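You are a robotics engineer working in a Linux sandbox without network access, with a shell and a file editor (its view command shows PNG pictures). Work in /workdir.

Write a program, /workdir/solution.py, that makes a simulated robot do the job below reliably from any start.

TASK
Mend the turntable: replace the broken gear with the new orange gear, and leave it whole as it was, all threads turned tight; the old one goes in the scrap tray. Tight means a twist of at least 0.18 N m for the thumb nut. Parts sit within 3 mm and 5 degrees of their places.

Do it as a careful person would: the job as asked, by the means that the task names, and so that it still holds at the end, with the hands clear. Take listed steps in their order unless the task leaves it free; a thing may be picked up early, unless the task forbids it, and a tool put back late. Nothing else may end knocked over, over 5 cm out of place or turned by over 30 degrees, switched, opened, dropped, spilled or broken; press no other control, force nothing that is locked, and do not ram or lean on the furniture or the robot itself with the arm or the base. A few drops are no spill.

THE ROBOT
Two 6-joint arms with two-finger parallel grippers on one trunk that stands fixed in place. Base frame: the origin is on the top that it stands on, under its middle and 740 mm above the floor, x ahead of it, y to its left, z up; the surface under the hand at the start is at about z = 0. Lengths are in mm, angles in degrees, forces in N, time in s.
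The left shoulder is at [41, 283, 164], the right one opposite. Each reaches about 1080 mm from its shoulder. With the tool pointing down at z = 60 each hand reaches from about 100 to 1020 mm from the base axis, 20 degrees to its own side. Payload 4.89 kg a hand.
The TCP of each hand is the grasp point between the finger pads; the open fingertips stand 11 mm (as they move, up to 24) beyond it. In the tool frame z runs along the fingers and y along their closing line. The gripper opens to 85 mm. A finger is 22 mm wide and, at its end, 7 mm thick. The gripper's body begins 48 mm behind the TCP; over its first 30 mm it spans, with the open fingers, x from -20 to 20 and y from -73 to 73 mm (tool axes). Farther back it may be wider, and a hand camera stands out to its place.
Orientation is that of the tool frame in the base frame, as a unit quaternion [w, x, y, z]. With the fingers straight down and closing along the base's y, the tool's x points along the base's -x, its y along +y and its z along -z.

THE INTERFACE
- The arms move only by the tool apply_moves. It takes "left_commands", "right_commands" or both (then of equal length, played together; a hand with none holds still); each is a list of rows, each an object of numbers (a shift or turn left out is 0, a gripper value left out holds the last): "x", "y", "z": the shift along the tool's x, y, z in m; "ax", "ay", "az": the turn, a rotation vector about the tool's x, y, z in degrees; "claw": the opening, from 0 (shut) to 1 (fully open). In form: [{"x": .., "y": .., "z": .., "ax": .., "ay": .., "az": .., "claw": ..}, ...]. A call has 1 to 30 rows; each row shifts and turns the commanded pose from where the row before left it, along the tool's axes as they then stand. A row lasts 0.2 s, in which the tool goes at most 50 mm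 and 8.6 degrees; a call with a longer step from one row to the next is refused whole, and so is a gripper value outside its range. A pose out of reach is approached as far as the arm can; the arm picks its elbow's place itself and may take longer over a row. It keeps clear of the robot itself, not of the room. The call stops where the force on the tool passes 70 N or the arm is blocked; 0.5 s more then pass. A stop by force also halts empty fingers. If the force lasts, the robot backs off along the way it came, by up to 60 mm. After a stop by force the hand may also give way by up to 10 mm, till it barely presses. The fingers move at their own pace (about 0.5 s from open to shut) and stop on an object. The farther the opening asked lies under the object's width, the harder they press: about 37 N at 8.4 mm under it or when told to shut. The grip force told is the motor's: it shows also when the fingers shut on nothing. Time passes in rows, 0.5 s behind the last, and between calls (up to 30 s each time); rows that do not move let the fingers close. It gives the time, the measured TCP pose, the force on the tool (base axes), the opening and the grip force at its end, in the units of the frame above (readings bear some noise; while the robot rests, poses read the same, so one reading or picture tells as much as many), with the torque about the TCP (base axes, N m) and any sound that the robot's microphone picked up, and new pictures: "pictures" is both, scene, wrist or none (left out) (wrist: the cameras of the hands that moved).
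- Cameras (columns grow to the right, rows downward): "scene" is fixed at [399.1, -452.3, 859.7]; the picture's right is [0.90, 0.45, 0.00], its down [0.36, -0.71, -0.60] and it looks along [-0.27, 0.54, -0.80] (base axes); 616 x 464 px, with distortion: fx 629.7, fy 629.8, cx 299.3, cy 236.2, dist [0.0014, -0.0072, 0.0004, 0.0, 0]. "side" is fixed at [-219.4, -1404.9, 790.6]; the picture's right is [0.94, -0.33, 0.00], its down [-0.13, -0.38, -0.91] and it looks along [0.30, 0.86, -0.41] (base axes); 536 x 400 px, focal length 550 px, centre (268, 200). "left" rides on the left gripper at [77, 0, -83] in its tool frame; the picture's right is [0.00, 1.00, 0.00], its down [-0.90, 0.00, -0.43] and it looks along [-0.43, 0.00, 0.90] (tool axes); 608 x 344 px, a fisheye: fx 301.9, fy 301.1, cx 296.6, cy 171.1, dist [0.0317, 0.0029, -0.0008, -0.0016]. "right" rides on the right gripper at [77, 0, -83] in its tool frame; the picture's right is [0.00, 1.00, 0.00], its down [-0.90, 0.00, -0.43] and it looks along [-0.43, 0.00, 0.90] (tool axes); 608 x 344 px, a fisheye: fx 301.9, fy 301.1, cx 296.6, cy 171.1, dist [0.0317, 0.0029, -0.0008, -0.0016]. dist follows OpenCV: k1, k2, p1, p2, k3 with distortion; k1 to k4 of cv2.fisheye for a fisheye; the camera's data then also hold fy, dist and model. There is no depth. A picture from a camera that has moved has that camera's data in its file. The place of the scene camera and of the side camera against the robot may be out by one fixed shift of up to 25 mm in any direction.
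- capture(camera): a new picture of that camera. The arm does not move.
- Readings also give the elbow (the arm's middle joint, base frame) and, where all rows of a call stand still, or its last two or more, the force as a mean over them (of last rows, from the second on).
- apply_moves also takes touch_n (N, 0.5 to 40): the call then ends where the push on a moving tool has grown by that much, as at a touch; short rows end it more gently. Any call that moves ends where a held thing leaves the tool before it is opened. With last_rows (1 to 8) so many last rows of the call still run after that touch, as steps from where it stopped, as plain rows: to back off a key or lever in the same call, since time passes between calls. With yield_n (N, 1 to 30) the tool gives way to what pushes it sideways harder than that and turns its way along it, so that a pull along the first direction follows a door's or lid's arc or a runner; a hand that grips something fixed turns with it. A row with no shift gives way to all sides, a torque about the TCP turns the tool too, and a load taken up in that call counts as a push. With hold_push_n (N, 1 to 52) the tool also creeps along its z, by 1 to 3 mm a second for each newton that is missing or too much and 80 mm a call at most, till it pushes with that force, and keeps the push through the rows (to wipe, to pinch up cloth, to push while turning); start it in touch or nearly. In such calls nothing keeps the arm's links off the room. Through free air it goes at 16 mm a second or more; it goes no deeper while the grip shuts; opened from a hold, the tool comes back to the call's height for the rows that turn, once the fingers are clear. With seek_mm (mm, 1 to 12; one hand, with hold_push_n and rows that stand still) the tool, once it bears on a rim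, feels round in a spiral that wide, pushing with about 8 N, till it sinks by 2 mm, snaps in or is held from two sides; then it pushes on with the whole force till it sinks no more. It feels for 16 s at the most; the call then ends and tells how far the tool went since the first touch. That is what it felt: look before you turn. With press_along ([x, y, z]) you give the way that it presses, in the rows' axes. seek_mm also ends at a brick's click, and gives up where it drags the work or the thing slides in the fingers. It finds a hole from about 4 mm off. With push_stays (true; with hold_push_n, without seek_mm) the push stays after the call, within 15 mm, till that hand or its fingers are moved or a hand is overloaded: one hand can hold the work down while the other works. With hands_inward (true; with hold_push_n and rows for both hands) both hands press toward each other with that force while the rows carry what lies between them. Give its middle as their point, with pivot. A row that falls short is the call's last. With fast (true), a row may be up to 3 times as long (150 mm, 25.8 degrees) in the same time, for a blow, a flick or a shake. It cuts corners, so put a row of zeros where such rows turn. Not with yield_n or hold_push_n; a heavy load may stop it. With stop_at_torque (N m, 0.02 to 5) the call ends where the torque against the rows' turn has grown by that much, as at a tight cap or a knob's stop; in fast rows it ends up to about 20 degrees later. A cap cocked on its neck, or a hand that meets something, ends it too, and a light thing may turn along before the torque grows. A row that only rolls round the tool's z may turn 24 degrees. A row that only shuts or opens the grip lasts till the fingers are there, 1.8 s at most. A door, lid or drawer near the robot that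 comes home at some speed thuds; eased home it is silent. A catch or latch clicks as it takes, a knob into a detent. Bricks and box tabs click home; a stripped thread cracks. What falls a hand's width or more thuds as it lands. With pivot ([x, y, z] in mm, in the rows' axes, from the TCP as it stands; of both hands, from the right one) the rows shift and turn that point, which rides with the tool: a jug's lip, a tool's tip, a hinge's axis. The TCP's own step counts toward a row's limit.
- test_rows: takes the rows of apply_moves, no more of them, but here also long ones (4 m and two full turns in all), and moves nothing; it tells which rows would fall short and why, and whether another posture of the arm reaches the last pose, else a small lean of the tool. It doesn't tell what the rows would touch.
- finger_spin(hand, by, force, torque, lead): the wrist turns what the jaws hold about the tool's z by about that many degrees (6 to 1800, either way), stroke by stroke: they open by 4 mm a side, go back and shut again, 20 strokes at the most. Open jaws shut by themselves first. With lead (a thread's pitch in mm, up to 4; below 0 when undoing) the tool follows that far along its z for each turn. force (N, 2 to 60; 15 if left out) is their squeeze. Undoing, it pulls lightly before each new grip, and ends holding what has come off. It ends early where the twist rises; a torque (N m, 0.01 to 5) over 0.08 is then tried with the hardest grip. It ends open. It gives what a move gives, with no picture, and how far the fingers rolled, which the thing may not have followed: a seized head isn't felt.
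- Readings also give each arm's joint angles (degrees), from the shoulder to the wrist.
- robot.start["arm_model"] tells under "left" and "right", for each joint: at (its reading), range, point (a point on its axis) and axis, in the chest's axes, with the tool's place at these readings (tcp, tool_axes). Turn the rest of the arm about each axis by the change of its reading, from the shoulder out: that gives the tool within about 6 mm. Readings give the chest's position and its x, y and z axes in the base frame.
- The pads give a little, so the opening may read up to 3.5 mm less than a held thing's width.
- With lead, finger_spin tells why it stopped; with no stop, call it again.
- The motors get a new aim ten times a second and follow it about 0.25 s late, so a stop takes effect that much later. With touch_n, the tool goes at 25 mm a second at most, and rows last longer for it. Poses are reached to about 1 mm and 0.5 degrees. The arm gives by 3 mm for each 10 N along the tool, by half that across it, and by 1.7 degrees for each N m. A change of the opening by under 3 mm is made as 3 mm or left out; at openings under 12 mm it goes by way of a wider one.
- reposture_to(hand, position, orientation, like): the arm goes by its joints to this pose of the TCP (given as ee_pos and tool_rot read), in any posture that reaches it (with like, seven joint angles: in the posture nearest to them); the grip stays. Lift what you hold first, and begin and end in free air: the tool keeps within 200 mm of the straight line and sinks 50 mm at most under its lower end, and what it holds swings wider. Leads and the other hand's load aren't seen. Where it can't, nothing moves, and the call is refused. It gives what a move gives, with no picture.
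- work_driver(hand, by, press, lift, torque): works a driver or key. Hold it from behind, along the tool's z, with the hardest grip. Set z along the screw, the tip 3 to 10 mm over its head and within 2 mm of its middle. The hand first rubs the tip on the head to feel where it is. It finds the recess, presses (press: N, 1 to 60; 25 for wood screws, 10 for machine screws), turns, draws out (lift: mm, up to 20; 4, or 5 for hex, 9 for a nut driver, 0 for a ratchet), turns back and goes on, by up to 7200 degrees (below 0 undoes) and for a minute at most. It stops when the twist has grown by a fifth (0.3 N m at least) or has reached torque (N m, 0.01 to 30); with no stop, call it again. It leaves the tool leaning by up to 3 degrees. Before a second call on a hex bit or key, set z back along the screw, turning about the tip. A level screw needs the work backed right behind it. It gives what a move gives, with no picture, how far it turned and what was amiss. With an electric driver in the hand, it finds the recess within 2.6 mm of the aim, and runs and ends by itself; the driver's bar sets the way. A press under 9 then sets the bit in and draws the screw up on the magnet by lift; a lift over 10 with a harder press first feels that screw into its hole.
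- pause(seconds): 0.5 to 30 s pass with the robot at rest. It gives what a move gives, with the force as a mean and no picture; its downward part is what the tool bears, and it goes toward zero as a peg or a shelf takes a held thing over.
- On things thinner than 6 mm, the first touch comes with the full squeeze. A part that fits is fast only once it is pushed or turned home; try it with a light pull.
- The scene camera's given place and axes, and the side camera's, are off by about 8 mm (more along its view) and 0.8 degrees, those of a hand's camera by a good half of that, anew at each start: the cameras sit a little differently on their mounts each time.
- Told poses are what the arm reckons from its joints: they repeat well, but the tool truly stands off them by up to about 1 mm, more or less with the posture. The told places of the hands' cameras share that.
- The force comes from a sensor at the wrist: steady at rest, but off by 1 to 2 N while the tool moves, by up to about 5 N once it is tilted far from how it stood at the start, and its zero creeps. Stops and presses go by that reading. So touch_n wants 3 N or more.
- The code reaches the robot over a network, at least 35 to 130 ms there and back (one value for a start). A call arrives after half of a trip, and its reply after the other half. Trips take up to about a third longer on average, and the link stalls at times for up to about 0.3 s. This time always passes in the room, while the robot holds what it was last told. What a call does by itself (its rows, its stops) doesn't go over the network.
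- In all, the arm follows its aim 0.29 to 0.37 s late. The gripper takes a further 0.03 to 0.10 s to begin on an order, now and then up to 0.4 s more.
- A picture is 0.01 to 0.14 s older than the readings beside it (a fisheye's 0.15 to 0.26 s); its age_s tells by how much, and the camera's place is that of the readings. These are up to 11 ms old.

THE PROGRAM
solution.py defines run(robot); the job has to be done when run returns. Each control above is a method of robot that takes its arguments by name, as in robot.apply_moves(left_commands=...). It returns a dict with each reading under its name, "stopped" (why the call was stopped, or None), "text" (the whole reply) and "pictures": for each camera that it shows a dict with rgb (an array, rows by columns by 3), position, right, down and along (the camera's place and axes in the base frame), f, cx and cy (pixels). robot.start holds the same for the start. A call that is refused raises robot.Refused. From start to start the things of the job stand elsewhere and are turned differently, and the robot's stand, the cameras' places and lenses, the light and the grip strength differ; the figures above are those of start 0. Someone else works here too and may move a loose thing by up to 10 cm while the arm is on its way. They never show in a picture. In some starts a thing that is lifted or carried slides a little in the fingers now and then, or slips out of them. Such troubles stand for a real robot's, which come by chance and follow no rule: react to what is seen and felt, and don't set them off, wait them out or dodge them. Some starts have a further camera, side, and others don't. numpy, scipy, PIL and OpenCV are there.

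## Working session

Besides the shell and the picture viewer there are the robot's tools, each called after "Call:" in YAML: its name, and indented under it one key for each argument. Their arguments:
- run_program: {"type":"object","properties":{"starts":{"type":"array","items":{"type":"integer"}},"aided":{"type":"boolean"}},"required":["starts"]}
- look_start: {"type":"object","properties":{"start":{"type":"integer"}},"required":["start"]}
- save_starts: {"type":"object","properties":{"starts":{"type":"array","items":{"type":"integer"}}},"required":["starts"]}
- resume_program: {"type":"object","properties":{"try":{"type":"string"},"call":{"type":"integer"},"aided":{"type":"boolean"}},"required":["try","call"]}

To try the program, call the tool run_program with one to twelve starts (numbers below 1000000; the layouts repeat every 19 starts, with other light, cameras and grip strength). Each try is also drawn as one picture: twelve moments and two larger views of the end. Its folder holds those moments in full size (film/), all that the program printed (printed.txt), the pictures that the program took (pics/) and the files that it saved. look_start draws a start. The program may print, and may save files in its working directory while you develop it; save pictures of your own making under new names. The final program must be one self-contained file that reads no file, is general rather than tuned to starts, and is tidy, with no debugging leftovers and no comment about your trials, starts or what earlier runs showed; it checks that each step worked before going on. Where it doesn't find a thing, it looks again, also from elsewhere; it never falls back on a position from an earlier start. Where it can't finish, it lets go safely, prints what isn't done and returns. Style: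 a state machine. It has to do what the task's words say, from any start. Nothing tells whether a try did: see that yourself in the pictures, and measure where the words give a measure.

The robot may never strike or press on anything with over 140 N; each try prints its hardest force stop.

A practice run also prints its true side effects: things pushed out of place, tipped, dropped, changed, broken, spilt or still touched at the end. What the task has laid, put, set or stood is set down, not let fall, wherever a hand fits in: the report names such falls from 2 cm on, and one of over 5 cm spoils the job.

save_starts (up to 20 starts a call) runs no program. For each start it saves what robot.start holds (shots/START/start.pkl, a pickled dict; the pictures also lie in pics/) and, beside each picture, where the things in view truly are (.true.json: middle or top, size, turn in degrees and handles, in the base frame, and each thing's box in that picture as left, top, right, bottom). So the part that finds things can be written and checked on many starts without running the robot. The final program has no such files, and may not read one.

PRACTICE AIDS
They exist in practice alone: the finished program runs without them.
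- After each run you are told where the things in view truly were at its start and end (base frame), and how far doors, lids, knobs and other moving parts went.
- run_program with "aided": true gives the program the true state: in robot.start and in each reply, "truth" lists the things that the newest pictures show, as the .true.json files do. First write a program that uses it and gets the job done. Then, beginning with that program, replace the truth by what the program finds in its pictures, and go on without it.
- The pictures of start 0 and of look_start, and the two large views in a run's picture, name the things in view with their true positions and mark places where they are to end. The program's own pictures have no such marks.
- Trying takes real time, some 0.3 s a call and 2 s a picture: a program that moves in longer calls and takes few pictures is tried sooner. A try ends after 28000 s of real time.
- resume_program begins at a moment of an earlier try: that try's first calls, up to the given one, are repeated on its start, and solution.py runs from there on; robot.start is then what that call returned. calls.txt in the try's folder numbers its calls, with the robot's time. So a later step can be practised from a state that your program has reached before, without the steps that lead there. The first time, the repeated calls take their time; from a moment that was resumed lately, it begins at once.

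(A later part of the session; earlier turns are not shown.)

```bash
            view = self.look_at(arm, last.p, yaw - 90 if part is self.bridge else yaw)
            found = spot(view, last.p[:2], 200)
            if not found:
                part.pose = self.search(spot, last, part.name)
                continue
            pose, share = refine_part(view, part, min(found, key=lambda pose: apart(pose.p, last.p)))
            if part is self.platter:
                pose = Pose.level(pose.p, last.yaw + wrap(pose.yaw - last.yaw, 30))
            elif part is self.new_gear:
                pose = Pose.level(pose.p, tooth_phase(view, pose.p + UP * 9, GEAR_TEETH, (19, 22), 'orange')[0])
            part.pose = pose
            if apart(pose.p, last.p) < 15 and share > 0.45:
                return self.grip_yaw(arm, part)[0]
        raise Stuck(f'the {part.name} does not lie as it should')

    def locate_tray(self):
        for _ in range(4):
            if self.tray is None:
                self.tray = self.search(spot_tray, None, 'scrap tray')
            last = self.tray
            view = self.look_at(self.right, last.p, bearing(last.p - self.right.base) + 180 *
                                (apart(last.p, self.right.base) < 260), 220.0)
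            found = spot_tray(view, last.p[:2], 220)
            if found:
                start = sweep(view, TRAY_OUTLINE, found[0], 6, np.arange(-4, 4.5, 2), 1.5)
                self.tray = fit_outline([view], TRAY_OUTLINE, start, LEVEL, UP)[0]
                return
            self.tray = self.search(spot_tray, last, 'scrap tray')
        raise Stuck('the scrap tray was not found')

    # ---- gripping, carrying and setting down

    @staticmethod
    def grip_point(part, pose):
        return pose.p + UP * (part.tip + fingertip(part.width))

    def grip_yaw(self, arm, part):
        """The yaw that leaves the hand most room at a part, and that room."""
        point, heights = self.grip_point(part, part.pose), self.heights(part)
        liked = arm.allowed(point, self.housing.yaw, 180, near=arm.plane(point))
        if part is self.bridge:
            yaws = [arm.allowed(point, part.pose.yaw + liked - self.housing.yaw, near=liked)]
        else:
            yaws = [y for y in liked + np.arange(-180, 181, 15) if abs(y - arm.plane(point)) < WRIST_TWIST]
        rooms = [self.table.clearance(heights, arm.balls(point, yaw, part.width + 20)) for yaw in yaws]
        return max(zip(yaws, rooms), key=lambda option: min(option[1], 20) - 0.02 * abs(option[0] - liked))

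    def close_on(self, arm, part, yaw):
        """Come down over a part and shut the fingers on it."""
        point = self.grip_point(part, part.pose)
        above = point + UP * (part.height - part.tip + 12)
        self.travel(arm, above, yaw, opening=part.width + 20)
        arm.hover(above, yaw)
        if arm.move(point, touch_n=6):
            raise Stuck(f'the fingers met something beside the {part.name}')
        arm.grip(0, settle=2)
        if abs(arm.opening - part.width + 1) > 3.5:
            raise Stuck(f'the fingers missed the {part.name}')
        self.hold(arm, part)

    @staticmethod
    def hold(arm, part):
        held = arm.tool.relative(part.pose)
        part.held, arm.part = Pose(held.p * [1, 0, 1], held.R), part

    def gauge(self, arm):
        """See how the held part sits in the fingers."""
        part, view, tool = arm.part, arm.view(), arm.tool
        pose = tool.carry(part.held)
        if part is self.platter:
            pose, count = fit_dots(view, pose, LEVEL, UP)
            share = count / 12
        else:
            pose, share = fit_outline([view], part.outline, pose, LEVEL, UP if part is self.bridge else ())
        if share < 0.4:
            raise Stuck(f'the {part.name} has shifted in the fingers')
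        part.held = tool.relative(pose)

    def tool_pose(self, arm, pose):
        """The place, yaw and lean of the tool that put the held part at this pose."""
        held = arm.part.held
        axes = pose.R @ held.R.T
        place, yaw = pose.p - axes @ held.p, bearing(axes[:, 1]) - 90
        lean = Rotation.from_matrix(axes @ arm.axes(yaw).T).as_rotvec(degrees=True)
        return place, arm.allowed(place, yaw), lean if np.linalg.norm(lean) > 1.0 else NO_LEAN

    def let_go(self, arm):
        """Open the fingers and draw them up, clear of the part."""
        part, arm.part = arm.part, None
        part.pose = arm.tool.carry(part.held)
        arm.grip(part.width + 14)
        arm.rise(arm.place[2] + part.height + 10)

    def set_down(self, arm, pose):
        part = arm.part
        place, yaw, lean = self.tool_pose(arm, pose)
        self.travel(arm, place + UP * 25, yaw, lean)
        arm.move(place - UP * 8, lean=lean, touch_n=3.5)
        foot = arm.tool.carry(part.held).p[2]
        if foot > pose.p[2] + 10:
            raise Stuck(f'the {part.name} met something on its way down')
        self.let_go(arm)
        part.pose = Pose.level(at_height(part.pose.p, pose.p[2]), part.pose.yaw)

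    def free_place(self, part):
        """A pose on bare mat near the turntable, with room for the part and for the hand."""
        table, arm, heights = self.table, self.right, self.heights()
        room = ndimage.distance_transform_edt(table.mat & (heights == 0)) * table.grid.cell
        for thing, radius in ((self.new_gear.pose, 50), (self.tray, 85)):
            if thing is not None:
                room = np.minimum(room, np.linalg.norm(table.points - thing.p * [1, 1, 0], axis=-1) - radius)
        points = table.points[::3, ::3].reshape(-1, 3)
        points = np.array([p for p in points if 310 < apart(p, arm.base) < 740])
        points = points[np.argsort(np.linalg.norm(points - self.housing.p, axis=1))]
        spine, girth = (np.linspace(-90, 90, 9), 22) if part is self.bridge else ([0], part.radius)
        for margin in (38, 25, 12):
            options = []
            for swing in ((0, -30, 30, -60, -90) if part is self.bridge else (0,)):
                along = np.outer(spine, heading(self.housing.yaw + swing))
                fits = table.grid.read(room, points[:, None] + along).min(1) > girth + margin
                options += [(rank + 3 * abs(swing), swing, points[rank]) for rank in np.nonzero(fits)[0][:150]]
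            for _, swing, point in sorted(options, key=lambda option: option[0]):
                yaw = arm.allowed(point, self.housing.yaw + swing, 180, near=arm.plane(point))
                pose = Pose.level(point, part.pose.yaw + swing)
                if table.clearance(heights, arm.balls(self.grip_point(part, pose), yaw, part.width + 20)) > 15:
                    return pose
        raise Stuck(f'there is no room for the {part.name}')

    def parking_place(self, part):
        """A free place that a fresh picture shows to be free."""
        place = self.free_place(part)
        for _ in range(4):
            self.table.note(self.look_at(self.right, place.p, 0.0, 240.0), self.housing)
            place, last = self.free_place(part), place
            if apart(place.p, last.p) < 40:
                break
        return place

    def along_bridge(self):
        return self.right.allowed(self.housing.p, self.housing.yaw, 180, near=self.right.plane(self.housing.p))

    def lift_out(self, part):
        """Take a part out of its seat, straight up."""
        arm = self.right
        if part in (self.near_nut, self.far_nut):
            self.unscrew(part)
        else:
            self.close_on(arm, part, self.along_bridge())
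        free = {self.platter: SHAFT_Z, self.bridge: SHAFT_Z, self.old_gear: PIN_Z}.get(part, STUD_Z) + 6
        top = arm.place[2] + free - arm.tool.carry(part.held).p[2]
        for _ in range(5):
            if not arm.rise(top, step=5.0, touch_n=10):
                return
            arm.move(at_height(arm.tool.p, arm.place[2] - 2))
        raise Stuck(f'the {part.name} does not come off')

    def fetch(self, arm, part):
        self.close_on(arm, part, self.locate(arm, part))
        arm.rise(arm.place[2] + 30, step=15.0)

    # ---- putting in

    def insert(self, seat, entry, wiggle):
        """Lower the held part onto its seat; what it goes over begins at the entry height."""
        arm, part = self.right, self.right.part

        def short():
            return arm.tool.carry(part.held).p[2] - seat.p[2]

        above = UP * (entry - seat.p[2] + 5)
        place, yaw, lean = self.tool_pose(arm, seat)
        self.travel(arm, place + above, yaw, lean, settle=3)
        self.gauge(arm)
        place, yaw, lean = self.tool_pose(arm, seat)
        arm.hover(place + above, yaw, lean)
        for attempt in range(6):
            arm.rise(place[2] - 4, step=4.0, touch_n=6)
            if short() < SEATED_WITHIN:
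                return
            if attempt % 2 == 0:
                arm.follow([(arm.place, arm.yaw, arm.lean)] * 3, hold_push_n=9, seek_mm=3)
                arm.adopt()
            else:
                swings = wiggle * np.sin(np.arange(1, 17) * math.pi / 8)
                arm.follow([(arm.place, arm.yaw + swing, arm.lean) for swing in swings], hold_push_n=6)
            if short() < SEATED_WITHIN:
                return
        raise Stuck(f'the {part.name} does not go home')

    def seen_height(self, views, part):
        """How far above its seat a part is seen, or None if it doesn't show there."""
        seat = self.seat(part)
        fits = [fit_outline(views, part.outline, Pose(seat.p + UP * z, seat.R), UP) for z in (0, 3, 6, 12)]
        pose, share = max(fits, key=lambda fit: fit[1])
        return pose.p[2] - seat.p[2] if share > 0.4 else None

    # ---- the nuts

    def stroke_ends(self):
        plane = self.right.plane(self.right.place)
        return plane - WRIST_TWIST, plane + WRIST_TWIST

    def regrip(self, nut, yaw):
        """Let go of a nut on its stud, turn back and take it again."""
        arm = self.right
        arm.part, axis = None, self.seat(nut).p
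        arm.move(at_height(axis, arm.tool.p[2]), opening=nut.width + 9)
        arm.roll(yaw)
        arm.grip(0, settle=1)

    def unscrew(self, nut):
        arm = self.right
        self.close_on(arm, nut, arm.plane(nut.pose.p) - WRIST_TWIST)
        first, last = self.stroke_ends()
        climb = THREAD_PITCH * (last - first) / 360
        for stroke in range(14):
            arm.part = None
            arm.roll(last, climb)
            z = arm.tool.p[2]
            if stroke >= 4 and not arm.rise(z + 5, step=2.0, touch_n=4):
                arm.part = nut
                return
            self.regrip(nut, first)
        raise Stuck(f'the {nut.name} does not come off')

    def start_nut(self, nut):
        arm = self.right
        self.measure_housing()
        self.fetch(arm, nut)
        seat = self.seat(nut)
        yaw = arm.plane(seat.p) + WRIST_TWIST
        start = Pose.level(seat.p + UP * 6.5, arm.tool.carry(nut.held).yaw + yaw - arm.true_yaw)
        arm.roll(arm.plane(arm.place) + 120)
        self.insert(start, STUD_Z, 5.0)
        arm.roll(self.stroke_ends()[0], -THREAD_PITCH, stop_at_torque=0.12, settle=2)
        self.let_go(arm)

    def tighten_nut(self, nut):
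        arm = self.right
        views = self.measure_housing()
        height = self.seen_height(views, nut)
        if height is None:
            raise Stuck(f'the {nut.name} is not on its stud')
        nut.pose = Pose(self.seat(nut).p + UP * height, self.housing.R)
        self.close_on(arm, nut, arm.plane(nut.pose.p) + WRIST_TWIST)
        last, first = self.stroke_ends()
        arm.part = None
        for _ in range(12):
            slack = arm.twist
            swing = 23.9 if arm.tool.p[2] - self.grip_point(nut, self.seat(nut))[2] > 2.0 else 11.0
            if arm.roll(last, -THREAD_PITCH * (first - last) / 360, swing, stop_at_torque=0.08, settle=0):
                arm.grip(0, settle=3)
                for _ in range(12):
                    if arm.twist - slack > TIGHTEN_TO or arm.yaw - 4 < last:
                        break
                    arm.roll(arm.yaw - 4, swing=2.0, settle=2)
                if arm.twist - slack > TIGHT:
                    break
            self.regrip(nut, first)
        arm.part = nut
        self.let_go(arm)
        nut.pose = self.seat(nut)
        height = self.seen_height(self.measure_housing(), nut)
        if height is None or height > SEATED_WITHIN:
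            raise Stuck(f'the {nut.name} is not down')

    # ---- the states

    def find_turntable(self):
        """Find the platter, calibrate the right hand's camera on its dots and see how the turntable stands."""
        arm, z = self.right, self.platter.seat[2]
        arm.rise(400, opening=OPEN)
        self.swing_left_arm(130)
        first = None
        for station in SURVEY_STATIONS:
            first = self.survey(station)
            rough = spot_platter(first, z)
            if rough is not None:
                break
        else:
            raise Stuck('the turntable was not found')
        views = [first] + [self.look(arm, at_height(rough.p + [x, y, 0], height), yaw) for x, y, height, yaw in (
            (0, 0, 190, -80), (20, -70, 175, 0), (20, 70, 175, 0), (50, 0, 175, 90), (-50, -20, 260, 90),
            (0, 0, 175, 180))]
        result = calibrate(views, z)
        if result is None:
            raise Stuck('the camera could not be calibrated on the platter')
        arm.mount, platter = result
        ring = Grid(platter.p[:2], 150, 2.0).at(86.0)
        blue = [ring[is_colour(view.colours(ring), 'blue') & view.shows(ring)] for view in views[1:]]
        blue = np.concatenate(blue) - platter.p
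        blue = blue[np.abs(np.hypot(blue[:, 0], blue[:, 1]) - 100) < 18]
        if len(blue) < 100:
            raise Stuck('the bridge does not show')
        yaw = bearing(-np.median(blue, axis=0))
        self.housing = Pose.level(at_height(platter.p - heading(yaw) * SHAFT_U, 0), yaw)
        for part in self.parts[:5]:
            part.pose = self.seat(part)
        self.platter.pose = platter

    def map_table(self):
        for station in SURVEY_STATIONS[:4]:
            view = self.survey(station)
            middle = view.tool.p[:2]
            self.tray = self.tray or next(iter(spot_tray(view, middle, 520)), None)
            gears = self.spotter(self.new_gear)(view, middle, 520)
            self.new_gear.pose = self.new_gear.pose or next(iter(gears), None)

    def take_off_platter(self):
        arm, platter = self.right, self.platter
        place = self.parking_place(platter)
        pose = spot_platter(self.look(arm, at_height(platter.pose.p, 180), self.along_bridge()), platter.seat[2])
        if pose is None:
            raise Stuck('the platter is not on the turntable')
        platter.pose = Pose.level(pose.p, platter.pose.yaw + wrap(pose.yaw - platter.pose.yaw, 30))
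        self.platter_yaw = platter.pose.yaw
        self.lift_out(platter)
        self.set_down(arm, place)
        self.hex_yaw = self.measure_hex(self.measure_housing()).yaw

    def take_off(self, part):
        place = self.parking_place(part)
        self.measure_housing()
        part.pose = self.seat(part)
        self.lift_out(part)
        if part is not self.bridge:
            place = Pose.level(place.p, self.right.tool.carry(part.held).yaw + self.along_bridge() - self.right.yaw)
        self.set_down(self.right, place)

    def scrap_old_gear(self):
        gear = self.old_gear
        self.locate_tray()
        self.measure_housing()
        gear.pose = self.seat(gear)
        self.lift_out(gear)
        outward = heading(bearing(self.tray.p - self.right.base))
        self.set_down(self.right, Pose.level(self.tray.p + outward * 5 + UP * 4, gear.pose.yaw))
        self.locate_tray()

    def fit_new_gear(self):
        arm, gear = self.right, self.new_gear
        self.measure_housing()
        housing = self.housing
        view = self.look_at(arm, housing.at((PIN_U, 0, 0)) + heading(housing.yaw - 90) * 25, housing.yaw - 90, 150.0)
        offsets = []
        for u, teeth, radii, colour, facing in ((PINION_U, PINION_TEETH, (13, 15.5), 'brass', 0),
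                                                (SHAFT_U, TEAL_TEETH, (23.7, 26), 'teal', 180)):
            tooth, clarity = tooth_phase(view, housing.at((u, 0, TEETH_Z)), teeth, radii, colour)
            if clarity > 0.2:
                gap = wrap(tooth + 180 / teeth - housing.yaw - facing, 360 / teeth)
                offsets.append(np.exp(-1j * math.radians(gap * teeth)))
        mesh = math.degrees(np.angle(sum(offsets))) / GEAR_TEETH
        self.fetch(arm, gear)
        in_line = arm.tool.carry(gear.held).yaw + self.along_bridge() - arm.true_yaw
        seat = self.seat(gear, mesh)
        self.insert(Pose.level(seat.p, in_line + wrap(seat.yaw - in_line, 360 / GEAR_TEETH)), PIN_Z, 13.0)
        self.let_go(arm)
        self.check_seated(gear)

    def check_seated(self, part):
        height = self.seen_height(self.measure_housing(), part)
        if height is None or abs(height) > SEATED_WITHIN + 0.5:
            raise Stuck(f'the {part.name} is not in its seat')
        part.pose = self.seat(part)

    def fit_bridge(self):
        self.fetch(self.right, self.bridge)
        self.insert(self.seat(self.bridge), SHAFT_Z, 1.0)
        self.let_go(self.right)
        self.check_seated(self.bridge)

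    def fit_platter(self):
        arm, platter = self.right, self.platter
        hexagon = self.measure_hex(self.measure_housing())
        self.fetch(arm, platter)
        yaw = self.platter_yaw + wrap(hexagon.yaw - self.hex_yaw, 60)
        self.insert(Pose.level(at_height(hexagon.p, platter.seat[2]), yaw), SHAFT_Z, 8.0)
        self.let_go(arm)
        view = self.look(arm, at_height(hexagon.p, 180), arm.yaw)
        pose, count = fit_dots(view, platter.pose, np.eye(3), np.eye(3))
        if count < 12 or np.linalg.norm(pose.p - self.seat(platter).p) > 2.5 or pose.tilt > 3:
            raise Stuck('the platter is not in its seat')
        platter.pose = pose


def run(robot):
    Job(robot).run()
EOF
cat > hooks.py <<'EOF'


# ======== dev hooks
import pickle as _pk, builtins as _bi, traceback as _tb, functools as _ft, time as _tm, base64 as _b64, zlib as _zl
def log(*a):
    with open('log.txt','a') as f: _bi.print(*a,file=f)
def print(*a):
    log('PRINT',*a); _bi.print(*a)
def _f(x):
    if isinstance(x,Pose): return 'P(%.1f,%.1f,%.1f y%.1f t%.1f)'%(*x.p,x.yaw,x.tilt)
    if isinstance(x,Part): return x.name
    if isinstance(x,Arm): return x.side
    if isinstance(x,View): return 'V%s'%getattr(x,'n','')
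    if isinstance(x,(float,np.floating)): return '%.2f'%x
    if isinstance(x,np.ndarray): return '('+','.join('%.2f'%v for v in x)+')' if x.ndim==1 and len(x)<8 else 'arr'
    if isinstance(x,(list,tuple)): return '['+' '.join(_f(v) for v in x[:8])+']'
    if callable(x): return 'fn'
    return str(x)[:40]
class Spy:
    def __init__(s,robot): s.r=robot; s.start=robot.start; s.Refused=robot.Refused; s.n=CALL0; s.truth=None; s.t=0
    def __getattr__(s,name):
        fn=getattr(s.r,name)
        def call(**k):
            r=fn(**k); s.n+=1
            if name=='capture':
                s.truth=r.get('truth'); return r
            if name=='test_rows': log('  test',r['text'][:200]); return r
            h='left' if 'left_commands' in k or k.get('hand')=='left' else 'right'; s.t=r['time']
            o={a:b for a,b in k.items() if 'commands' not in a}
            ex={a:b for a,b in r.items() if not a.startswith(('left','right','chest','stopped')) and a not in ('text','time','truth','pictures')}
            w,x,y,z=r[h+'_tool_rot']; R=Rotation.from_quat([x,y,z,w]).as_matrix(); q=r[h+'_joint angles']
            f=r.get(h+'_mean force',r[h+'_ft_force'])
            log('  #%d %.1f %s n%d'%(s.n,r['time'],h[0],len(k.get(h+'_commands',[]))),*r[h+'_ee_pos'],'y%.1f'%(bearing(R[:,1])-90),'f %.1f %.1f %.1f'%tuple(f),'mz',r[h+'_moment'][2],'w',r[h+'_grip_width'],'g%.0f'%r[h+'_grasp_force'],o or '',ex or '',('STOP '+r['stopped'].split('): ')[-1][:(22 if 'changed by as much' in r['stopped'] else 300)]) if r['stopped'] else '')
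            return r
        return call
def _trace(owner,name,args=True):
    fn=owner[name] if isinstance(owner,dict) else getattr(owner,name)
    def g(*a,**k):
        r=fn(*a,**k); log(' ',name,*([_f(x) for x in a if not isinstance(x,Job)] if args else []),'=>',_f(r)); return r
    if isinstance(owner,dict): owner[name]=g
    else: setattr(owner,name,g)
for _n in ('fit_outline','fit_dots','tooth_phase','calibrate','spot_tray','spot_part'): _trace(globals(),_n)
for _n in ('grip_yaw','free_place','seen_height','measure_hex','tool_pose'): _trace(Job,_n)
_view=Arm.view
def _v(self):
    v=_view(self); v.n=self.robot.n
    with open('views.pkl','ab') as f: _pk.dump((v.n,self.side,v.told.p,v.tool.p,v.tool.R,v.opening,self.mount,self.part and (self.part.name,self.part.held.p,self.part.held.R),self.robot.truth),f)
    if self.robot.truth and self.part is not None:
        for t in self.robot.truth:
            if 'centre' in t and np.linalg.norm(np.array(t['centre'])-v.tool.p)<45 and t['name']!='turntable housing': log('  truth',t['name'],t['centre'],t['yaw'],t['tilt'])
    return v
Arm.view=_v
def _plain(x):
    if isinstance(x,Pose): return ('Pose',x.p,x.R)
    return x
def _back(x): return Pose(x[1],x[2]) if isinstance(x,tuple) and len(x)==3 and isinstance(x[0],str) and x[0]=='Pose' else x
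def _enter(self,state):
    sp=self.right.robot; log('STATE',state,'call',sp.n,'t',sp.t,'housing',_f(self.housing),'cpu %.0f'%_tm.process_time())
    if sp.truth: log('  truth',[(t['name'],t['centre'],t['yaw'],t['tilt']) for t in sp.truth if 'centre' in t and t['name'] not in ('leaflet','filament spool','stepper motor')])
    d=dict(state=state,job={k:_plain(v) for k,v in vars(self).items() if not isinstance(v,(Arm,Part,Table,list,dict,set))},
           parts=[{k:_plain(v) for k,v in vars(p).items() if k not in ('outline','seat','tip','width')} for p in self.parts],table=(self.table.mat,self.table.paper),
           arms=[(a.mount,a.place,a.yaw,a.lean,a.part and self.parts.index(a.part)+1) for a in (self.right,self.left)])
    with open('state_%03d.pkl'%sp.n,'wb') as f: _pk.dump(d,f)
Job.enter=_enter
def run(robot):
    sp=Spy(robot); job=Job(sp)
    try:
        if RESUME:
            d=_pk.loads(_zl.decompress(_b64.b64decode(RESUME)))
            for k,v in d['job'].items(): setattr(job,k,_back(v))
            for p,s in zip(job.parts,d['parts']):
                for k,v in s.items(): setattr(p,k,_back(v))
            job.table.mat,job.table.paper=d['table']
            for a,s in zip((job.right,job.left),d['arms']): a.mount,a.place,a.yaw,a.lean=s[:4]; a.part=job.parts[s[4]-1] if s[4] else None
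            EXTRA(job) if 'EXTRA' in globals() else job.run(d['state'])
        else: EXTRA(job) if 'EXTRA' in globals() else job.run()
    except Exception:
        log(_tb.format_exc()); _bi.print(_tb.format_exc()[-600:])
EOF
cat > build.py <<'EOF'
#!/usr/bin/env python3
"""build.py [final] | [-r state.pkl] [-x extra.py]"""
import sys,base64,zlib,re,ast
D='/workdir/dev/'
src=''.join(open(D+f).read() for f in ('p1_vision.py','p2_arm.py','p3_job.py'))
a=sys.argv[1:]
if a!=['final']:
    res,call='',0
    if '-r' in a:
        f=a[a.index('-r')+1]; res=base64.b64encode(zlib.compress(open(f,'rb').read())).decode(); call=int(re.findall(r'state_(\d+)',f)[0])
    src+='\nRESUME=%r\nCALL0=%d\n'%(res,call)+open(D+'hooks.py').read()
    if '-x' in a: src+=open(a[a.index('-x')+1]).read()
ast.parse(src); open('/workdir/solution.py','w').write(src); print('built',len(src.splitlines()))
EOF
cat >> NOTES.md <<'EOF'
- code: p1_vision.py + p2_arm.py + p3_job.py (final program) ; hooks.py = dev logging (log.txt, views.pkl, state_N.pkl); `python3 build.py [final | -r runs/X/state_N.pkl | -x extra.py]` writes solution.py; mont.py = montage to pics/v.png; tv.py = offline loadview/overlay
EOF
python3 build.py; cat > t2.py <<'EOF'
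from tv import *
exec(open('p2_arm.py').read())
for run in ('10','12','13'):
    fs=sorted(glob.glob(f'../runs/006_start{run}/pics/*right.png'))
    vs=[loadview(f) for f in fs[1:9]]; mount,pl=calibrate(vs,107)
    for v in vs[:2]:
        t=time.time(); print(run,[np.round(p.p[:2]) for p in spot_tray(v,v.tool.p[:2],520)],[np.round(p.p[:2]) for p in spot_part(v,make_gear('new gear','orange'),v.tool.p[:2],520)],round(time.time()-t,1))
    for f in fs[9:]:
        v=loadview(f,mount)
        for part in (make_gear('new gear','orange'),make_nut('nut',0),make_bridge()):
            for p in spot_part(v,part,v.tool.p[:2],110 if part.name!='bridge' else 200):
                if apart(p.p,v.tool.p)<90 and v.tool.p[2]>60:
                    q,s=refine_part(v,part,p); print('   ',f[-13:-10],part.name,p.p[:2].round(1),q.p[:2].round(1),round(q.yaw,1),round(s,2),np.round(tooth_phase(v,q.p+UP*9,14,(19,22),'orange'),2) if part.colour=='orange' else '')
EOF
python3 t2.py
```

```text
built 1373
10 [array([480., -87.])] [array([267., 391.])] 0.6
10 [array([479., -87.])] [] 0.5
    043 nut [370.3 109.8] [376.2 110.2] 45.0 0.3 
    048 nut [370.9 290.1] [373.  283.3] 90.0 0.21 
    050 nut [322.  336.5] [328.2 334.1] 26.6 0.25 
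    112 nut [230.3  96.4] [230.2  93. ] 90.0 1.0 
    171 nut [209.9  35.2] [210.   32.2] 45.0 1.0 
    171 nut [230.9  99.7] [230.   93.4] 45.0 1.0 
    194 bridge [150.6 202.6] [150.8 196.2] 91.0 0.92 
    197 bridge [150.9 195.2] [151.1 195.6] 91.0 0.93 
    199 bridge [150.8 196.3] [150.9 195.8] 91.0 0.89 
    245 new gear [266.3 392.4] [266.  392.9] 45.0 0.85 [1.94 0.72]
    247 new gear [265.3 392.4] [266.2 392.6] 45.0 0.78 [2.21 0.76]
12 [array([ 427., -268.])] [array([215.,  59.])] 0.6
12 [] [array([214.,  59.])] 0.5
    045 nut [373.3 -88.7] [378.6 -87.6] 45.0 0.21 
    050 nut [373.4  90.2] [364.6  83.7] 45.0 0.18 
    112 nut [424.    1.8] [420.6   1.6] 74.1 1.0 
    160 nut [318.5 182. ] [311.1 173.6] 0.0 0.23 
    160 bridge [317.  74.] [309.9  77.8] 91.7 0.17 
    162 nut [318.5 182. ] [325.2 188.4] 0.0 0.18 
    162 bridge [317.  74.] [309.9  77. ] -88.3 0.18 
    168 nut [423.5 -68.7] [419.8 -68.3] 68.2 1.0 
    168 nut [424.3   7.3] [421.    1.7] 85.6 1.0 
    192 bridge [159.4 202.4] [159.2 196.1] 88.6 0.83 
    194 bridge [159.  195.6] [159.3 195.3] 88.5 0.83 
    196 bridge [159.2 196.1] [159.1 195.6] 88.6 0.8 
    205 nut [422.9 -70.3] [419.5 -68.4] 45.0 0.98 
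    205 nut [424.4   1.7] [420.8   1.1] 90.0 1.0 
    207 nut [423.7   1.2] [420.8   1.1] 45.0 0.95 
    233 nut [423.2 -70.4] [419.7 -68.6] 135.0 0.96 
    233 nut [424.7   1.6] [420.9   1.1] 90.0 1.0 
    243 new gear [214.5  58.7] [214.5  59.1] 135.0 0.82 [-4.16  0.75]
    245 new gear [213.   59.5] [214.6  58.9] 45.0 0.95 [-3.94  0.72]
13 [array([ 314., -191.])] [array([355., 317.])] 0.6
13 [array([ 315., -191.])] [] 0.5
    043 nut [374.6   9.9] [378.9  15.3] 45.0 0.18 
    048 nut [375.1 190.8] [378.2 196.2] 0.0 0.21 
    111 nut [320.3 -42.1] [320.8 -45.4] 45.0 1.0 
    170 nut [316.5 -42.4] [320.4 -45.6] 135.0 1.0 
    170 nut [403.2 -39.9] [400.4 -40.5] 67.4 1.0 
    175 nut [321.4 -45.3] [321.  -45.5] 90.0 0.98 
    194 bridge [150.7 162.2] [150.7 156.2] 89.8 0.92 
    196 bridge [150.4 156.7] [150.9 156.3] 89.8 0.93 
    198 bridge [150.1 156.9] [150.7 156.3] 89.7 0.91 
    237 nut [323.6 -47.5] [321.  -45.8] 135.0 0.98 
    244 new gear [355.6 316.2] [355.3 317.4] 135.0 0.83 [0.4  0.72]
    246 new gear [355.  317.4] [355.4 317.4] 45.0 0.9 [0.45 0.76]
```

```bash
cd /workdir/dev && wc -l *.py && cat p1_vision.py
```

```text
   13 build.py
   27 cal0.py
   28 cal1.py
   18 e1.py
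   29 e2.py
    7 e3.py
   29 e4.py
   65 e5.py
   16 g1.py
   42 g2.py
   78 hooks.py
   53 lib0.py
  115 lib1.py
   17 mont.py
  477 p1_vision.py
  242 p2_arm.py
  573 p3_job.py
   15 t1.py
   13 t2.py
   15 tv.py
   44 vis0.py
 1916 total
"""Mend the turntable: take it apart, swap the broken gear for the new one, put it together again.

Lengths are in mm and angles in degrees, in the robot's base frame unless said otherwise.
"""
import math
from dataclasses import dataclass, field

import cv2
import numpy as np
from scipy import ndimage
from scipy.optimize import least_squares
from scipy.spatial.transform import Rotation

UP = np.array([0.0, 0.0, 1.0])

# The turntable, along its bridge from the middle of the housing (u) and above the table (z).
PLATE_HALF, PLATE_Z = (107.3, 49.8), 50.0
PINION_U, PIN_U, SHAFT_U, STUD_U = -43.2, -6.8, 40.0, 90.0
TEETH_Z, PIN_Z, STUD_Z, SHAFT_Z = 62.0, 87.0, 98.0, 120.0
PINION_TEETH, GEAR_TEETH, TEAL_TEETH = 10, 14, 18
BRIDGE_HALF = (104.0, 18.0)
DOT_RINGS, DOT_HEIGHT = (57.25, 40.3), 6.6
THREAD_PITCH = 1.0


# ---------------------------------------------------------------- geometry

def wrap(angle, period=360.0):
    return (angle + period / 2) % period - period / 2


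def turn(rotvec):
    return Rotation.from_rotvec(rotvec, degrees=True).as_matrix()


def heading(angle):
    return np.array([math.cos(math.radians(angle)), math.sin(math.radians(angle)), 0.0])


def bearing(vector):
    return math.degrees(math.atan2(vector[1], vector[0]))


def at_height(point, z):
    return np.array([point[0], point[1], z], float)


def apart(a, b):
    return math.hypot(a[0] - b[0], a[1] - b[1])


@dataclass
class Pose:
    """The middle of a thing's underside and its axes."""
    p: np.ndarray
    R: np.ndarray

    @classmethod
    def level(cls, point, yaw=0.0):
        return cls(np.array(point, float), turn(UP * yaw))

    @property
    def yaw(self):
        return bearing(self.R[:, 0])

    @property
    def tilt(self):
        return math.degrees(math.acos(np.clip(self.R[2, 2], -1, 1)))

    def at(self, local):
        return self.p + np.asarray(local, float) @ self.R.T

    def local(self, points):
        return (np.asarray(points, float) - self.p) @ self.R

    def carry(self, inner):
        return Pose(self.at(inner.p), self.R @ inner.R)

    def relative(self, outer):
        return Pose(self.local(outer.p), self.R.T @ outer.R)


# An outline is an array of rows: a point on an edge and the edge's outward normal.

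def circle(radius, z, u=0.0, count=36):
    normals = np.array([heading(a) for a in np.arange(count) * 360 / count])
    return np.hstack([normals * radius + [u, 0, z], normals])


def polygon(corners, z, spacing):
    rows = []
    for a, b in zip(corners, np.roll(corners, -1, axis=0)):
        side = np.subtract(b, a)
        count = max(4, int(np.hypot(*side) / spacing))
        normal = heading(bearing(side) - 90)
        rows += [[*(a + side * t), z, *normal] for t in (np.arange(count) + 1) / (count + 1)]
    return np.array(rows)


def rectangle(half, z, spacing):
    return polygon(np.array([(1, 1), (-1, 1), (-1, -1), (1, -1)]) * half, z, spacing)


PLATE_OUTLINE = rectangle(PLATE_HALF, PLATE_Z, 4.0)
HEX_OUTLINE = polygon(np.array([heading(30 + 60 * k)[:2] * 7.4 for k in range(6)]), 0.0, 1.0)
TRAY_OUTLINE = rectangle((54.5, 44.5), 22.0, 5.0)
PLATTER_DOTS = np.array([heading(30 * k + 15 * ring) * DOT_RINGS[ring] + UP * DOT_HEIGHT
                         for ring in (0, 1) for k in range(12)])


@dataclass(eq=False)
class Part:
    """A loose part: its shape, its seat in the turntable and how it is held."""
    name: str
    colour: str
    radius: float
    height: float
    width: float
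    tip: float
    seat: tuple
    outline: np.ndarray
    pose: Pose = field(default=None)
    held: Pose = field(default=None)


def make_gear(name, colour):
    return Part(name, colour, 23.5, 26.0, 22.0, 14.0, (PIN_U, 0.0, PLATE_Z),
                np.vstack([circle(11.0, 26.0), circle(4.0, 26.0, count=24)]))


def make_nut(name, u):
    return Part(name, 'brass', 13.0, 16.0, 26.0, 2.0, (u, 0.0, 86.0),
                np.vstack([circle(12.8, 16.0), circle(3.0, 16.0, count=20)]))


def make_bridge():
    holes = [circle(r, 9.0, u, n) for r, u, n in
             ((3.3, -STUD_U, 12), (4.0, PIN_U, 20), (11.0, SHAFT_U, 28), (3.3, STUD_U, 12))]
    return Part('bridge', 'blue', 105.0, 9.0, 36.0, 1.2, (0.0, 0.0, 77.0),
                np.vstack([rectangle(BRIDGE_HALF, 9.0, 5.0), *holes]))


def make_platter():
    return Part('platter', 'black', 68.0, 25.0, 46.0, 10.0, (SHAFT_U, 0.0, 107.0), circle(68.0, 7.0))


def fingertip(opening):
    """How far the fingertips stand beyond the TCP at this opening."""
    swing = math.asin((37.0 - (85.0 - opening) / 2) / 57.5)
    return 11.0 + 57.5 * (math.cos(swing) - 0.766)


# ---------------------------------------------------------------- pictures

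class View:
    """A picture of a hand's fisheye camera, with the tool's pose and opening when it was taken."""

    def __init__(self, picture, tool, opening, mount):
        self.rgb = picture['rgb'].astype(np.float32)
        self.focal = np.array([picture['f'], picture.get('fy', picture['f'])])
        self.centre = np.array([picture['cx'], picture['cy']])
        self.dist = np.array(picture.get('dist', np.zeros(4)), float)[:4]
        axes = np.column_stack([picture['right'], picture['down'], picture['along']])
        self.told = Pose(np.array(picture['position'], float), axes)
        self.tool, self.opening = tool, opening
        self.correct(mount)

    def correct(self, mount):
        """Apply the mount's error: a shift and a turn in the camera's own axes."""
        self.camera = self.told.carry(Pose(mount[:3], turn(mount[3:])))
        return self

    def stretch(self, angle):
        return 1 + angle ** 2 * np.polyval(self.dist[::-1], angle ** 2)

    def project(self, points):
        c = self.camera.local(points)
        off_axis = np.hypot(c[..., 0], c[..., 1]) + 1e-9
        angle = np.minimum(np.arctan2(off_axis, c[..., 2]), 1.5)
        return c[..., :2] * (angle * self.stretch(angle) / off_axis)[..., None] * self.focal + self.centre

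    def rays(self, pixels):
        flat = (pixels - self.centre) / self.focal
        angle = bent = np.hypot(flat[..., 0], flat[..., 1])[..., None] + 1e-9
        for _ in range(6):
            angle = bent / self.stretch(angle)
        return np.concatenate([flat * np.sin(angle) / bent, np.cos(angle)], -1) @ self.camera.R.T

    def on_plane(self, pixels, z):
        rays = self.rays(pixels)
        return self.camera.p + rays * ((z - self.camera.p[2]) / rays[..., 2:])

    def colours(self, points):
        """The colours seen at a two-dimensional array of points."""
        pixels = self.project(points).astype(np.float32)
        return cv2.remap(self.rgb, pixels, None, cv2.INTER_LINEAR, borderMode=cv2.BORDER_REPLICATE)

    def shows(self, points):
        """Which points lie in the picture and not behind the fingers."""
        pixels = self.project(points)
        seen = np.all((pixels > 4) & (pixels < np.array(self.rgb.shape[1::-1]) - 5), axis=-1)
        eye, local = self.tool.local(self.camera.p), self.tool.local(points)
        for x in (13.0, 0.0, -13.0):
            share = (eye[0] - x) / np.maximum(eye[0] - local[..., 0], 1e-6)
            crossing = eye + (local - eye) * share[..., None]
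            rise = fingertip(self.opening) + 2 - crossing[..., 2]
            out = np.abs(crossing[..., 1]) - self.opening / 2
            seen &= ~((share < 1.02) & (rise > 0) & (out > -1.5) & (out < 11 + 0.9 * rise))
        return seen


class Grid:
    """A level grid of points around a middle, to turn pictures into plans."""

    def __init__(self, middle, half, cell):
        self.cell = cell
        x, y = (np.arange(-h, h + cell / 2, cell) + m for h, m in zip(np.broadcast_to(half, 2), middle))
        self.points = np.stack([*np.meshgrid(x, y, indexing='ij'), np.zeros((len(x), len(y)))], -1)

    def at(self, z):
        return self.points + UP * z

    def read(self, plan, points):
        index = (np.asarray(points)[..., :2] - self.points[0, 0, :2]) / self.cell
        return ndimage.map_coordinates(plan, np.moveaxis(index, -1, 0), order=1, mode='constant')


def is_colour(rgb, name):
    """Sort pixels by their ratios of red and blue to green, which shade changes little."""
    rgb = np.maximum(rgb, 0) + 6.0
    red, blue = np.log(rgb[..., 0] / rgb[..., 1]), np.log(rgb[..., 2] / rgb[..., 1])
    plain = (np.abs(red) < 0.17) & (np.abs(blue) < 0.22) & (red + blue > -0.2)
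    bright = rgb.mean(-1)
    return {
        'mat': (red < -0.08) & (blue < -0.05) & (red + blue < -0.2) & (red - blue > -0.4) & (red - blue < 0.25),
        'teal': (red < -0.3) & (red - blue < -0.35) & (blue < 0.15),
        'blue': (blue > 0.22) & (blue - red > 0.4),
        'brass': (blue < -0.38) & (red > -0.02) & (red < 0.43) & (red + 0.55 * blue < 0),
        'orange': (red > 0.33) & (blue < -0.25) & (red + 0.45 * blue > 0.05),
        'red': (red > 0.33) & (blue > -0.22),
        'grey': plain,
        'black': plain & (bright < 95),
        'paper': (np.abs(red) < 0.15) & (blue > -0.3) & (blue < 0.12) & (red > -0.07) & (bright > 90),
    }[name]


# ---------------------------------------------------------------- fitting outlines

def placed(outline, pose):
    return pose.at(outline[:, :3]), outline[:, 3:] @ pose.R.T


def sweep(view, outline, pose, span, turns=(0.0,), cell=1.0):
    """The pose near this one at which the outline lies best on steps in colour."""
    shifts = Grid((0, 0), span, cell).points.reshape(-1, 1, 3)
    best = (-1.0, pose)
    for angle in turns:
        turned = Pose(pose.p, turn(UP * angle) @ pose.R)
        points, normals = placed(outline, turned)
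        seen = view.shows(points)
        if not seen.any():
            continue
        points, normals = points[seen] + shifts, normals[seen] * cell
        steps = np.linalg.norm(view.colours(points + normals) - view.colours(points - normals), axis=-1)
        score = np.sqrt(np.minimum(steps, 120)).mean(1)
        if score.max() > best[0]:
            best = (score.max(), Pose(pose.p + shifts[score.argmax(), 0], turned.R))
    return best[1]


def trace(view, points, normals, reach):
    """How far along each normal the strongest step in colour lies, and whether it is a clear one."""
    spacing = 0.15
    offsets = np.arange(-reach - 1.2, reach + 1.2, spacing)
    strip = view.colours(points[:, None] + offsets[:, None] * normals[:, None])
    slope = np.linalg.norm(ndimage.gaussian_filter1d(strip, 0.4 / spacing, axis=1, order=1), axis=-1) / spacing
    peak = np.where(np.abs(offsets) <= reach, slope, 0).argmax(1).clip(1, len(offsets) - 2)
    before, top, after = (slope[np.arange(len(peak)), peak + k] for k in (-1, 0, 1))
    nudge = np.clip(0.5 * (after - before) / np.maximum(2 * top - before - after, 1e-6), -1, 1)
    return offsets[peak] + nudge * spacing, (top > 5) & (top >= before) & (top >= after)


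def fit_outline(views, outline, pose, shifts, turns=(), reaches=(2.5, 1.5, 1.0)):
    """Refine a pose along the given shifts and about the given axes.

    Returns the pose and the share of the visible outline that then lies on edges.
    """
    shifts, turns = np.reshape(shifts, (-1, 3)), np.reshape(turns, (-1, 3))

    def moved(x):
        return Pose(pose.p + x[:len(shifts)] @ shifts, turn(x[len(shifts):] @ turns) @ pose.R)

    x, share = np.zeros(len(shifts) + len(turns)), 0.0
    for reach in reaches:
        local, planes, levels, visible = [], [], [], 0
        points, normals = placed(outline, moved(x))
        for view in views:
            seen = view.shows(points)
            if not seen.any():
                continue
            offsets, clear = trace(view, points[seen], normals[seen], reach)
            edge = (points[seen] + offsets[:, None] * normals[seen])[clear]
            plane = np.cross(edge - view.camera.p, np.cross(moved(x).R[:, 2], normals[seen][clear]))
            plane /= np.linalg.norm(plane, axis=1, keepdims=True)
            local.append(outline[seen][clear, :3])
            planes.append(plane)
            levels.append(plane @ view.camera.p)
            visible += seen.sum()
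        if sum(map(len, local)) < 12:
            return pose, 0.0
        local, planes, levels = map(np.concatenate, (local, planes, levels))

        def misses(x):
            return (moved(x).at(local) * planes).sum(1) - levels

        x = least_squares(lambda x: np.append(misses(x), 0.02 * x), x, loss='cauchy', f_scale=0.15 * reach).x
        share = np.count_nonzero(np.abs(misses(x)) < 0.45) / visible
    return moved(x), share


LEVEL = np.eye(3)[:2]


def tooth_phase(view, centre, teeth, radii, colour):
    """The bearing of one of a gear's teeth, and how clearly they show (0 to 1)."""
    angles = np.arange(0, 360, 1.0)
    ring = centre + np.array([[heading(a) * r for a in angles] for r in np.linspace(*radii, 4)])
    tooth = is_colour(view.colours(ring), colour).mean(0)
    seen = view.shows(ring).all(0)
    if seen.sum() < 90:
        return 0.0, 0.0
    wave = np.mean((tooth[seen] - tooth[seen].mean()) * np.exp(1j * teeth * np.radians(angles[seen])))
    return math.degrees(np.angle(wave)) / teeth, abs(wave) * math.pi


# ---------------------------------------------------------------- the platter's dots

def find_dots(view):
    """The pixel centres of small bright spots on a dark ground."""
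    grey = view.rgb.mean(-1)
    ground = cv2.morphologyEx(cv2.GaussianBlur(grey, (0, 0), 1.0), cv2.MORPH_OPEN,
                              cv2.getStructuringElement(cv2.MORPH_ELLIPSE, (27, 27)))
    lift = grey - ground
    count, labels, boxes, _ = cv2.connectedComponentsWithStats(((lift > 35) & (ground < 105)).astype(np.uint8))
    dots = []
    for label in range(1, count):
        x, y, w, h, area = boxes[label]
        inside = min(x, y, grey.shape[1] - x - w, grey.shape[0] - y - h) >= 3
        if inside and 6 <= area <= 500 and area > 0.5 * w * h and max(w, h) < 3 * min(w, h):
            box = np.s_[y - 2:y + h + 2, x - 2:x + w + 2]
            weight = np.clip(2 * lift[box] / np.percentile(lift[box][labels[box] == label], 80) - 0.5, 0, 1)
            rows, columns = np.mgrid[box]
            dots.append([np.average(columns, weights=weight), np.average(rows, weights=weight)])
    return np.reshape(dots, (-1, 2))


def match_dots(view, pixels, pose, tolerance):
    """Pairs of a seen dot's pixel and the platter's dot that it is."""
    rays = view.rays(pixels)
    towards = pose.at(PLATTER_DOTS) - view.camera.p
    gaps = np.linalg.norm(np.cross(rays[:, None], towards[None]), axis=-1)
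    if not len(pixels):
        return pixels, PLATTER_DOTS[:0]
    near = gaps.min(0) < tolerance
    return pixels[gaps.argmin(0)[near]], PLATTER_DOTS[near]


def fit_dots(view, pose, shifts, turns, tolerance=4.0):
    """Refine the platter's pose from its dots. Returns the pose and how many dots agree."""
    shifts, turns, pixels = np.reshape(shifts, (-1, 3)), np.reshape(turns, (-1, 3)), find_dots(view)

    def moved(x):
        return Pose(pose.p + x[:len(shifts)] @ shifts, turn(x[len(shifts):] @ turns) @ pose.R)

    x = np.zeros(len(shifts) + len(turns))
    for gate in (tolerance, 3.0):
        seen, dots = match_dots(view, pixels, moved(x), gate)
        if len(seen) < 6:
            return pose, 0
        x = least_squares(lambda x: (view.project(moved(x).at(dots)) - seen).ravel(), x,
                          loss='soft_l1', f_scale=0.5).x
    return moved(x), len(match_dots(view, pixels, moved(x), 1.2)[0])


def spot_platter(view, z):
    """The platter's pose if it lies level at about this height in the picture, else None."""
    pixels = find_dots(view)
    pixels = pixels[view.rays(pixels)[:, 2] < -0.3]
    spots = view.on_plane(pixels, z + DOT_HEIGHT)
    best = (9, None)
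    for i, j in zip(*np.nonzero(np.triu(np.linalg.norm(spots[:, None] - spots, axis=-1) < 33, 1))):
        chord = spots[j] - spots[i]
        if np.linalg.norm(chord) < 26.5:
            continue
        for side in (-90, 90):
            middle = (spots[i] + spots[j]) / 2 + heading(bearing(chord) + side) * DOT_RINGS[0] * 0.966
            pose = Pose.level(at_height(middle, z), wrap(bearing(spots[i] - middle), 30))
            count = np.count_nonzero(np.linalg.norm(pose.at(PLATTER_DOTS)[:, None] - spots, axis=-1).min(1) < 5)
            if count > best[0]:
                best = (count, pose)
    if best[1] is None:
        return None
    return fit_dots(view, best[1], LEVEL, UP, 6.0)[0]


def calibrate(views, z):
    """The hand camera's mounting error and the platter's pose, from several pictures of it."""
    found = [(view, spot_platter(view, z)) for view in views]
    found = [(view, pose) for view, pose in found if pose is not None]
    if len(found) < 5:
        return None
    yaw = found[-1][1].yaw
    pairs = [(view, *match_dots(view, find_dots(view), Pose.level(pose.p, yaw + wrap(pose.yaw - yaw, 30)), 4.0))
             for view, pose in found]

    def misses(x):
        pose = Pose.level(at_height(x, z), x[2])
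        return np.concatenate([(view.correct(x[3:]).project(pose.at(dots)) - seen).ravel()
                               for view, seen, dots in pairs])

    start = np.array([*found[-1][1].p[:2], yaw, *np.zeros(6)])
    x = least_squares(misses, start, loss='soft_l1', f_scale=0.3).x
    if np.median(np.abs(misses(x))) > 0.5:
        return None
    return x[3:], Pose.level(at_height(x, z), x[2])


# ---------------------------------------------------------------- loose things on the table

def blobs(view, colour, z, middle, span, areas):
    """Patches of one colour at a height, as (pose along the patch, length, width, share of mat around it)."""
    grid = Grid(middle, span, 1.5)
    points = grid.at(z)
    rgb = view.colours(points)
    seen = view.shows(points) & (np.linalg.norm(points - view.camera.p, axis=-1) < 2.3 * (view.camera.p[2] - z))
    mask = ndimage.binary_closing(is_colour(rgb, colour) & seen, iterations=2)
    labels, _ = ndimage.label(ndimage.binary_opening(ndimage.binary_fill_holes(mask), iterations=2))
    mat, found = is_colour(rgb, 'mat'), []
    for label, size in enumerate(np.bincount(labels.ravel())):
        if label and areas[0] <= size * grid.cell ** 2 <= areas[1]:
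            patch = labels == label
            centre, sides, angle = cv2.minAreaRect(points[patch][:, :2].astype(np.float32))
            gap = ndimage.distance_transform_edt(~patch) * grid.cell
            around = (gap > 5) & (gap < 16) & seen
            pose = Pose.level(at_height(centre, 0), angle + 90 * (sides[1] > sides[0]))
            found.append((pose, max(sides), min(sides), mat[around].mean() if around.any() else 0.0))
    return found


def spot_part(view, part, middle, span):
    """Rough poses of what looks like this part lying on the mat."""
    if part.name == 'platter':
        pose = spot_platter(view, 0.0)
        return [] if pose is None else [pose]
    if part.name == 'bridge':
        return [pose for pose, length, width, mat in blobs(view, 'blue', 7.0, middle, span, (4000, 12000))
                if 150 < length < 240 and width < 60 and mat > 0.3]
    disc = math.pi * part.radius ** 2
    return [pose for pose, length, width, mat in blobs(view, part.colour, 9.0, middle, span, (0.5 * disc, 3 * disc))
            if length < 2 * part.radius + 35 and width > 1.3 * part.radius and mat > 0.4]


def spot_tray(view, middle, span):
    return [pose for pose, length, width, _ in blobs(view, 'red', 16.0, middle, span, (7000, 16000))
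            if 100 < length < 150 and 80 < width < 125]


def refine_part(view, part, pose):
    """The exact pose of a level part from a rough one, and how well it fits (0 to 1)."""
    if part.name == 'platter':
        pose, count = fit_dots(view, pose, LEVEL, UP)
        return pose, count / 20
    if part.name == 'bridge':
        ways = [Pose.level(pose.p, pose.yaw + flip) for flip in (0, 180)]
        ways = [sweep(view, part.outline, way, 6, np.arange(-2, 2.5)) for way in ways]
        return max((fit_outline([view], part.outline, way, LEVEL, UP) for way in ways), key=lambda fit: fit[1])
    return fit_outline([view], part.outline, sweep(view, part.outline, pose, 7, cell=0.7), LEVEL, (), (1.5, 1.0))
```

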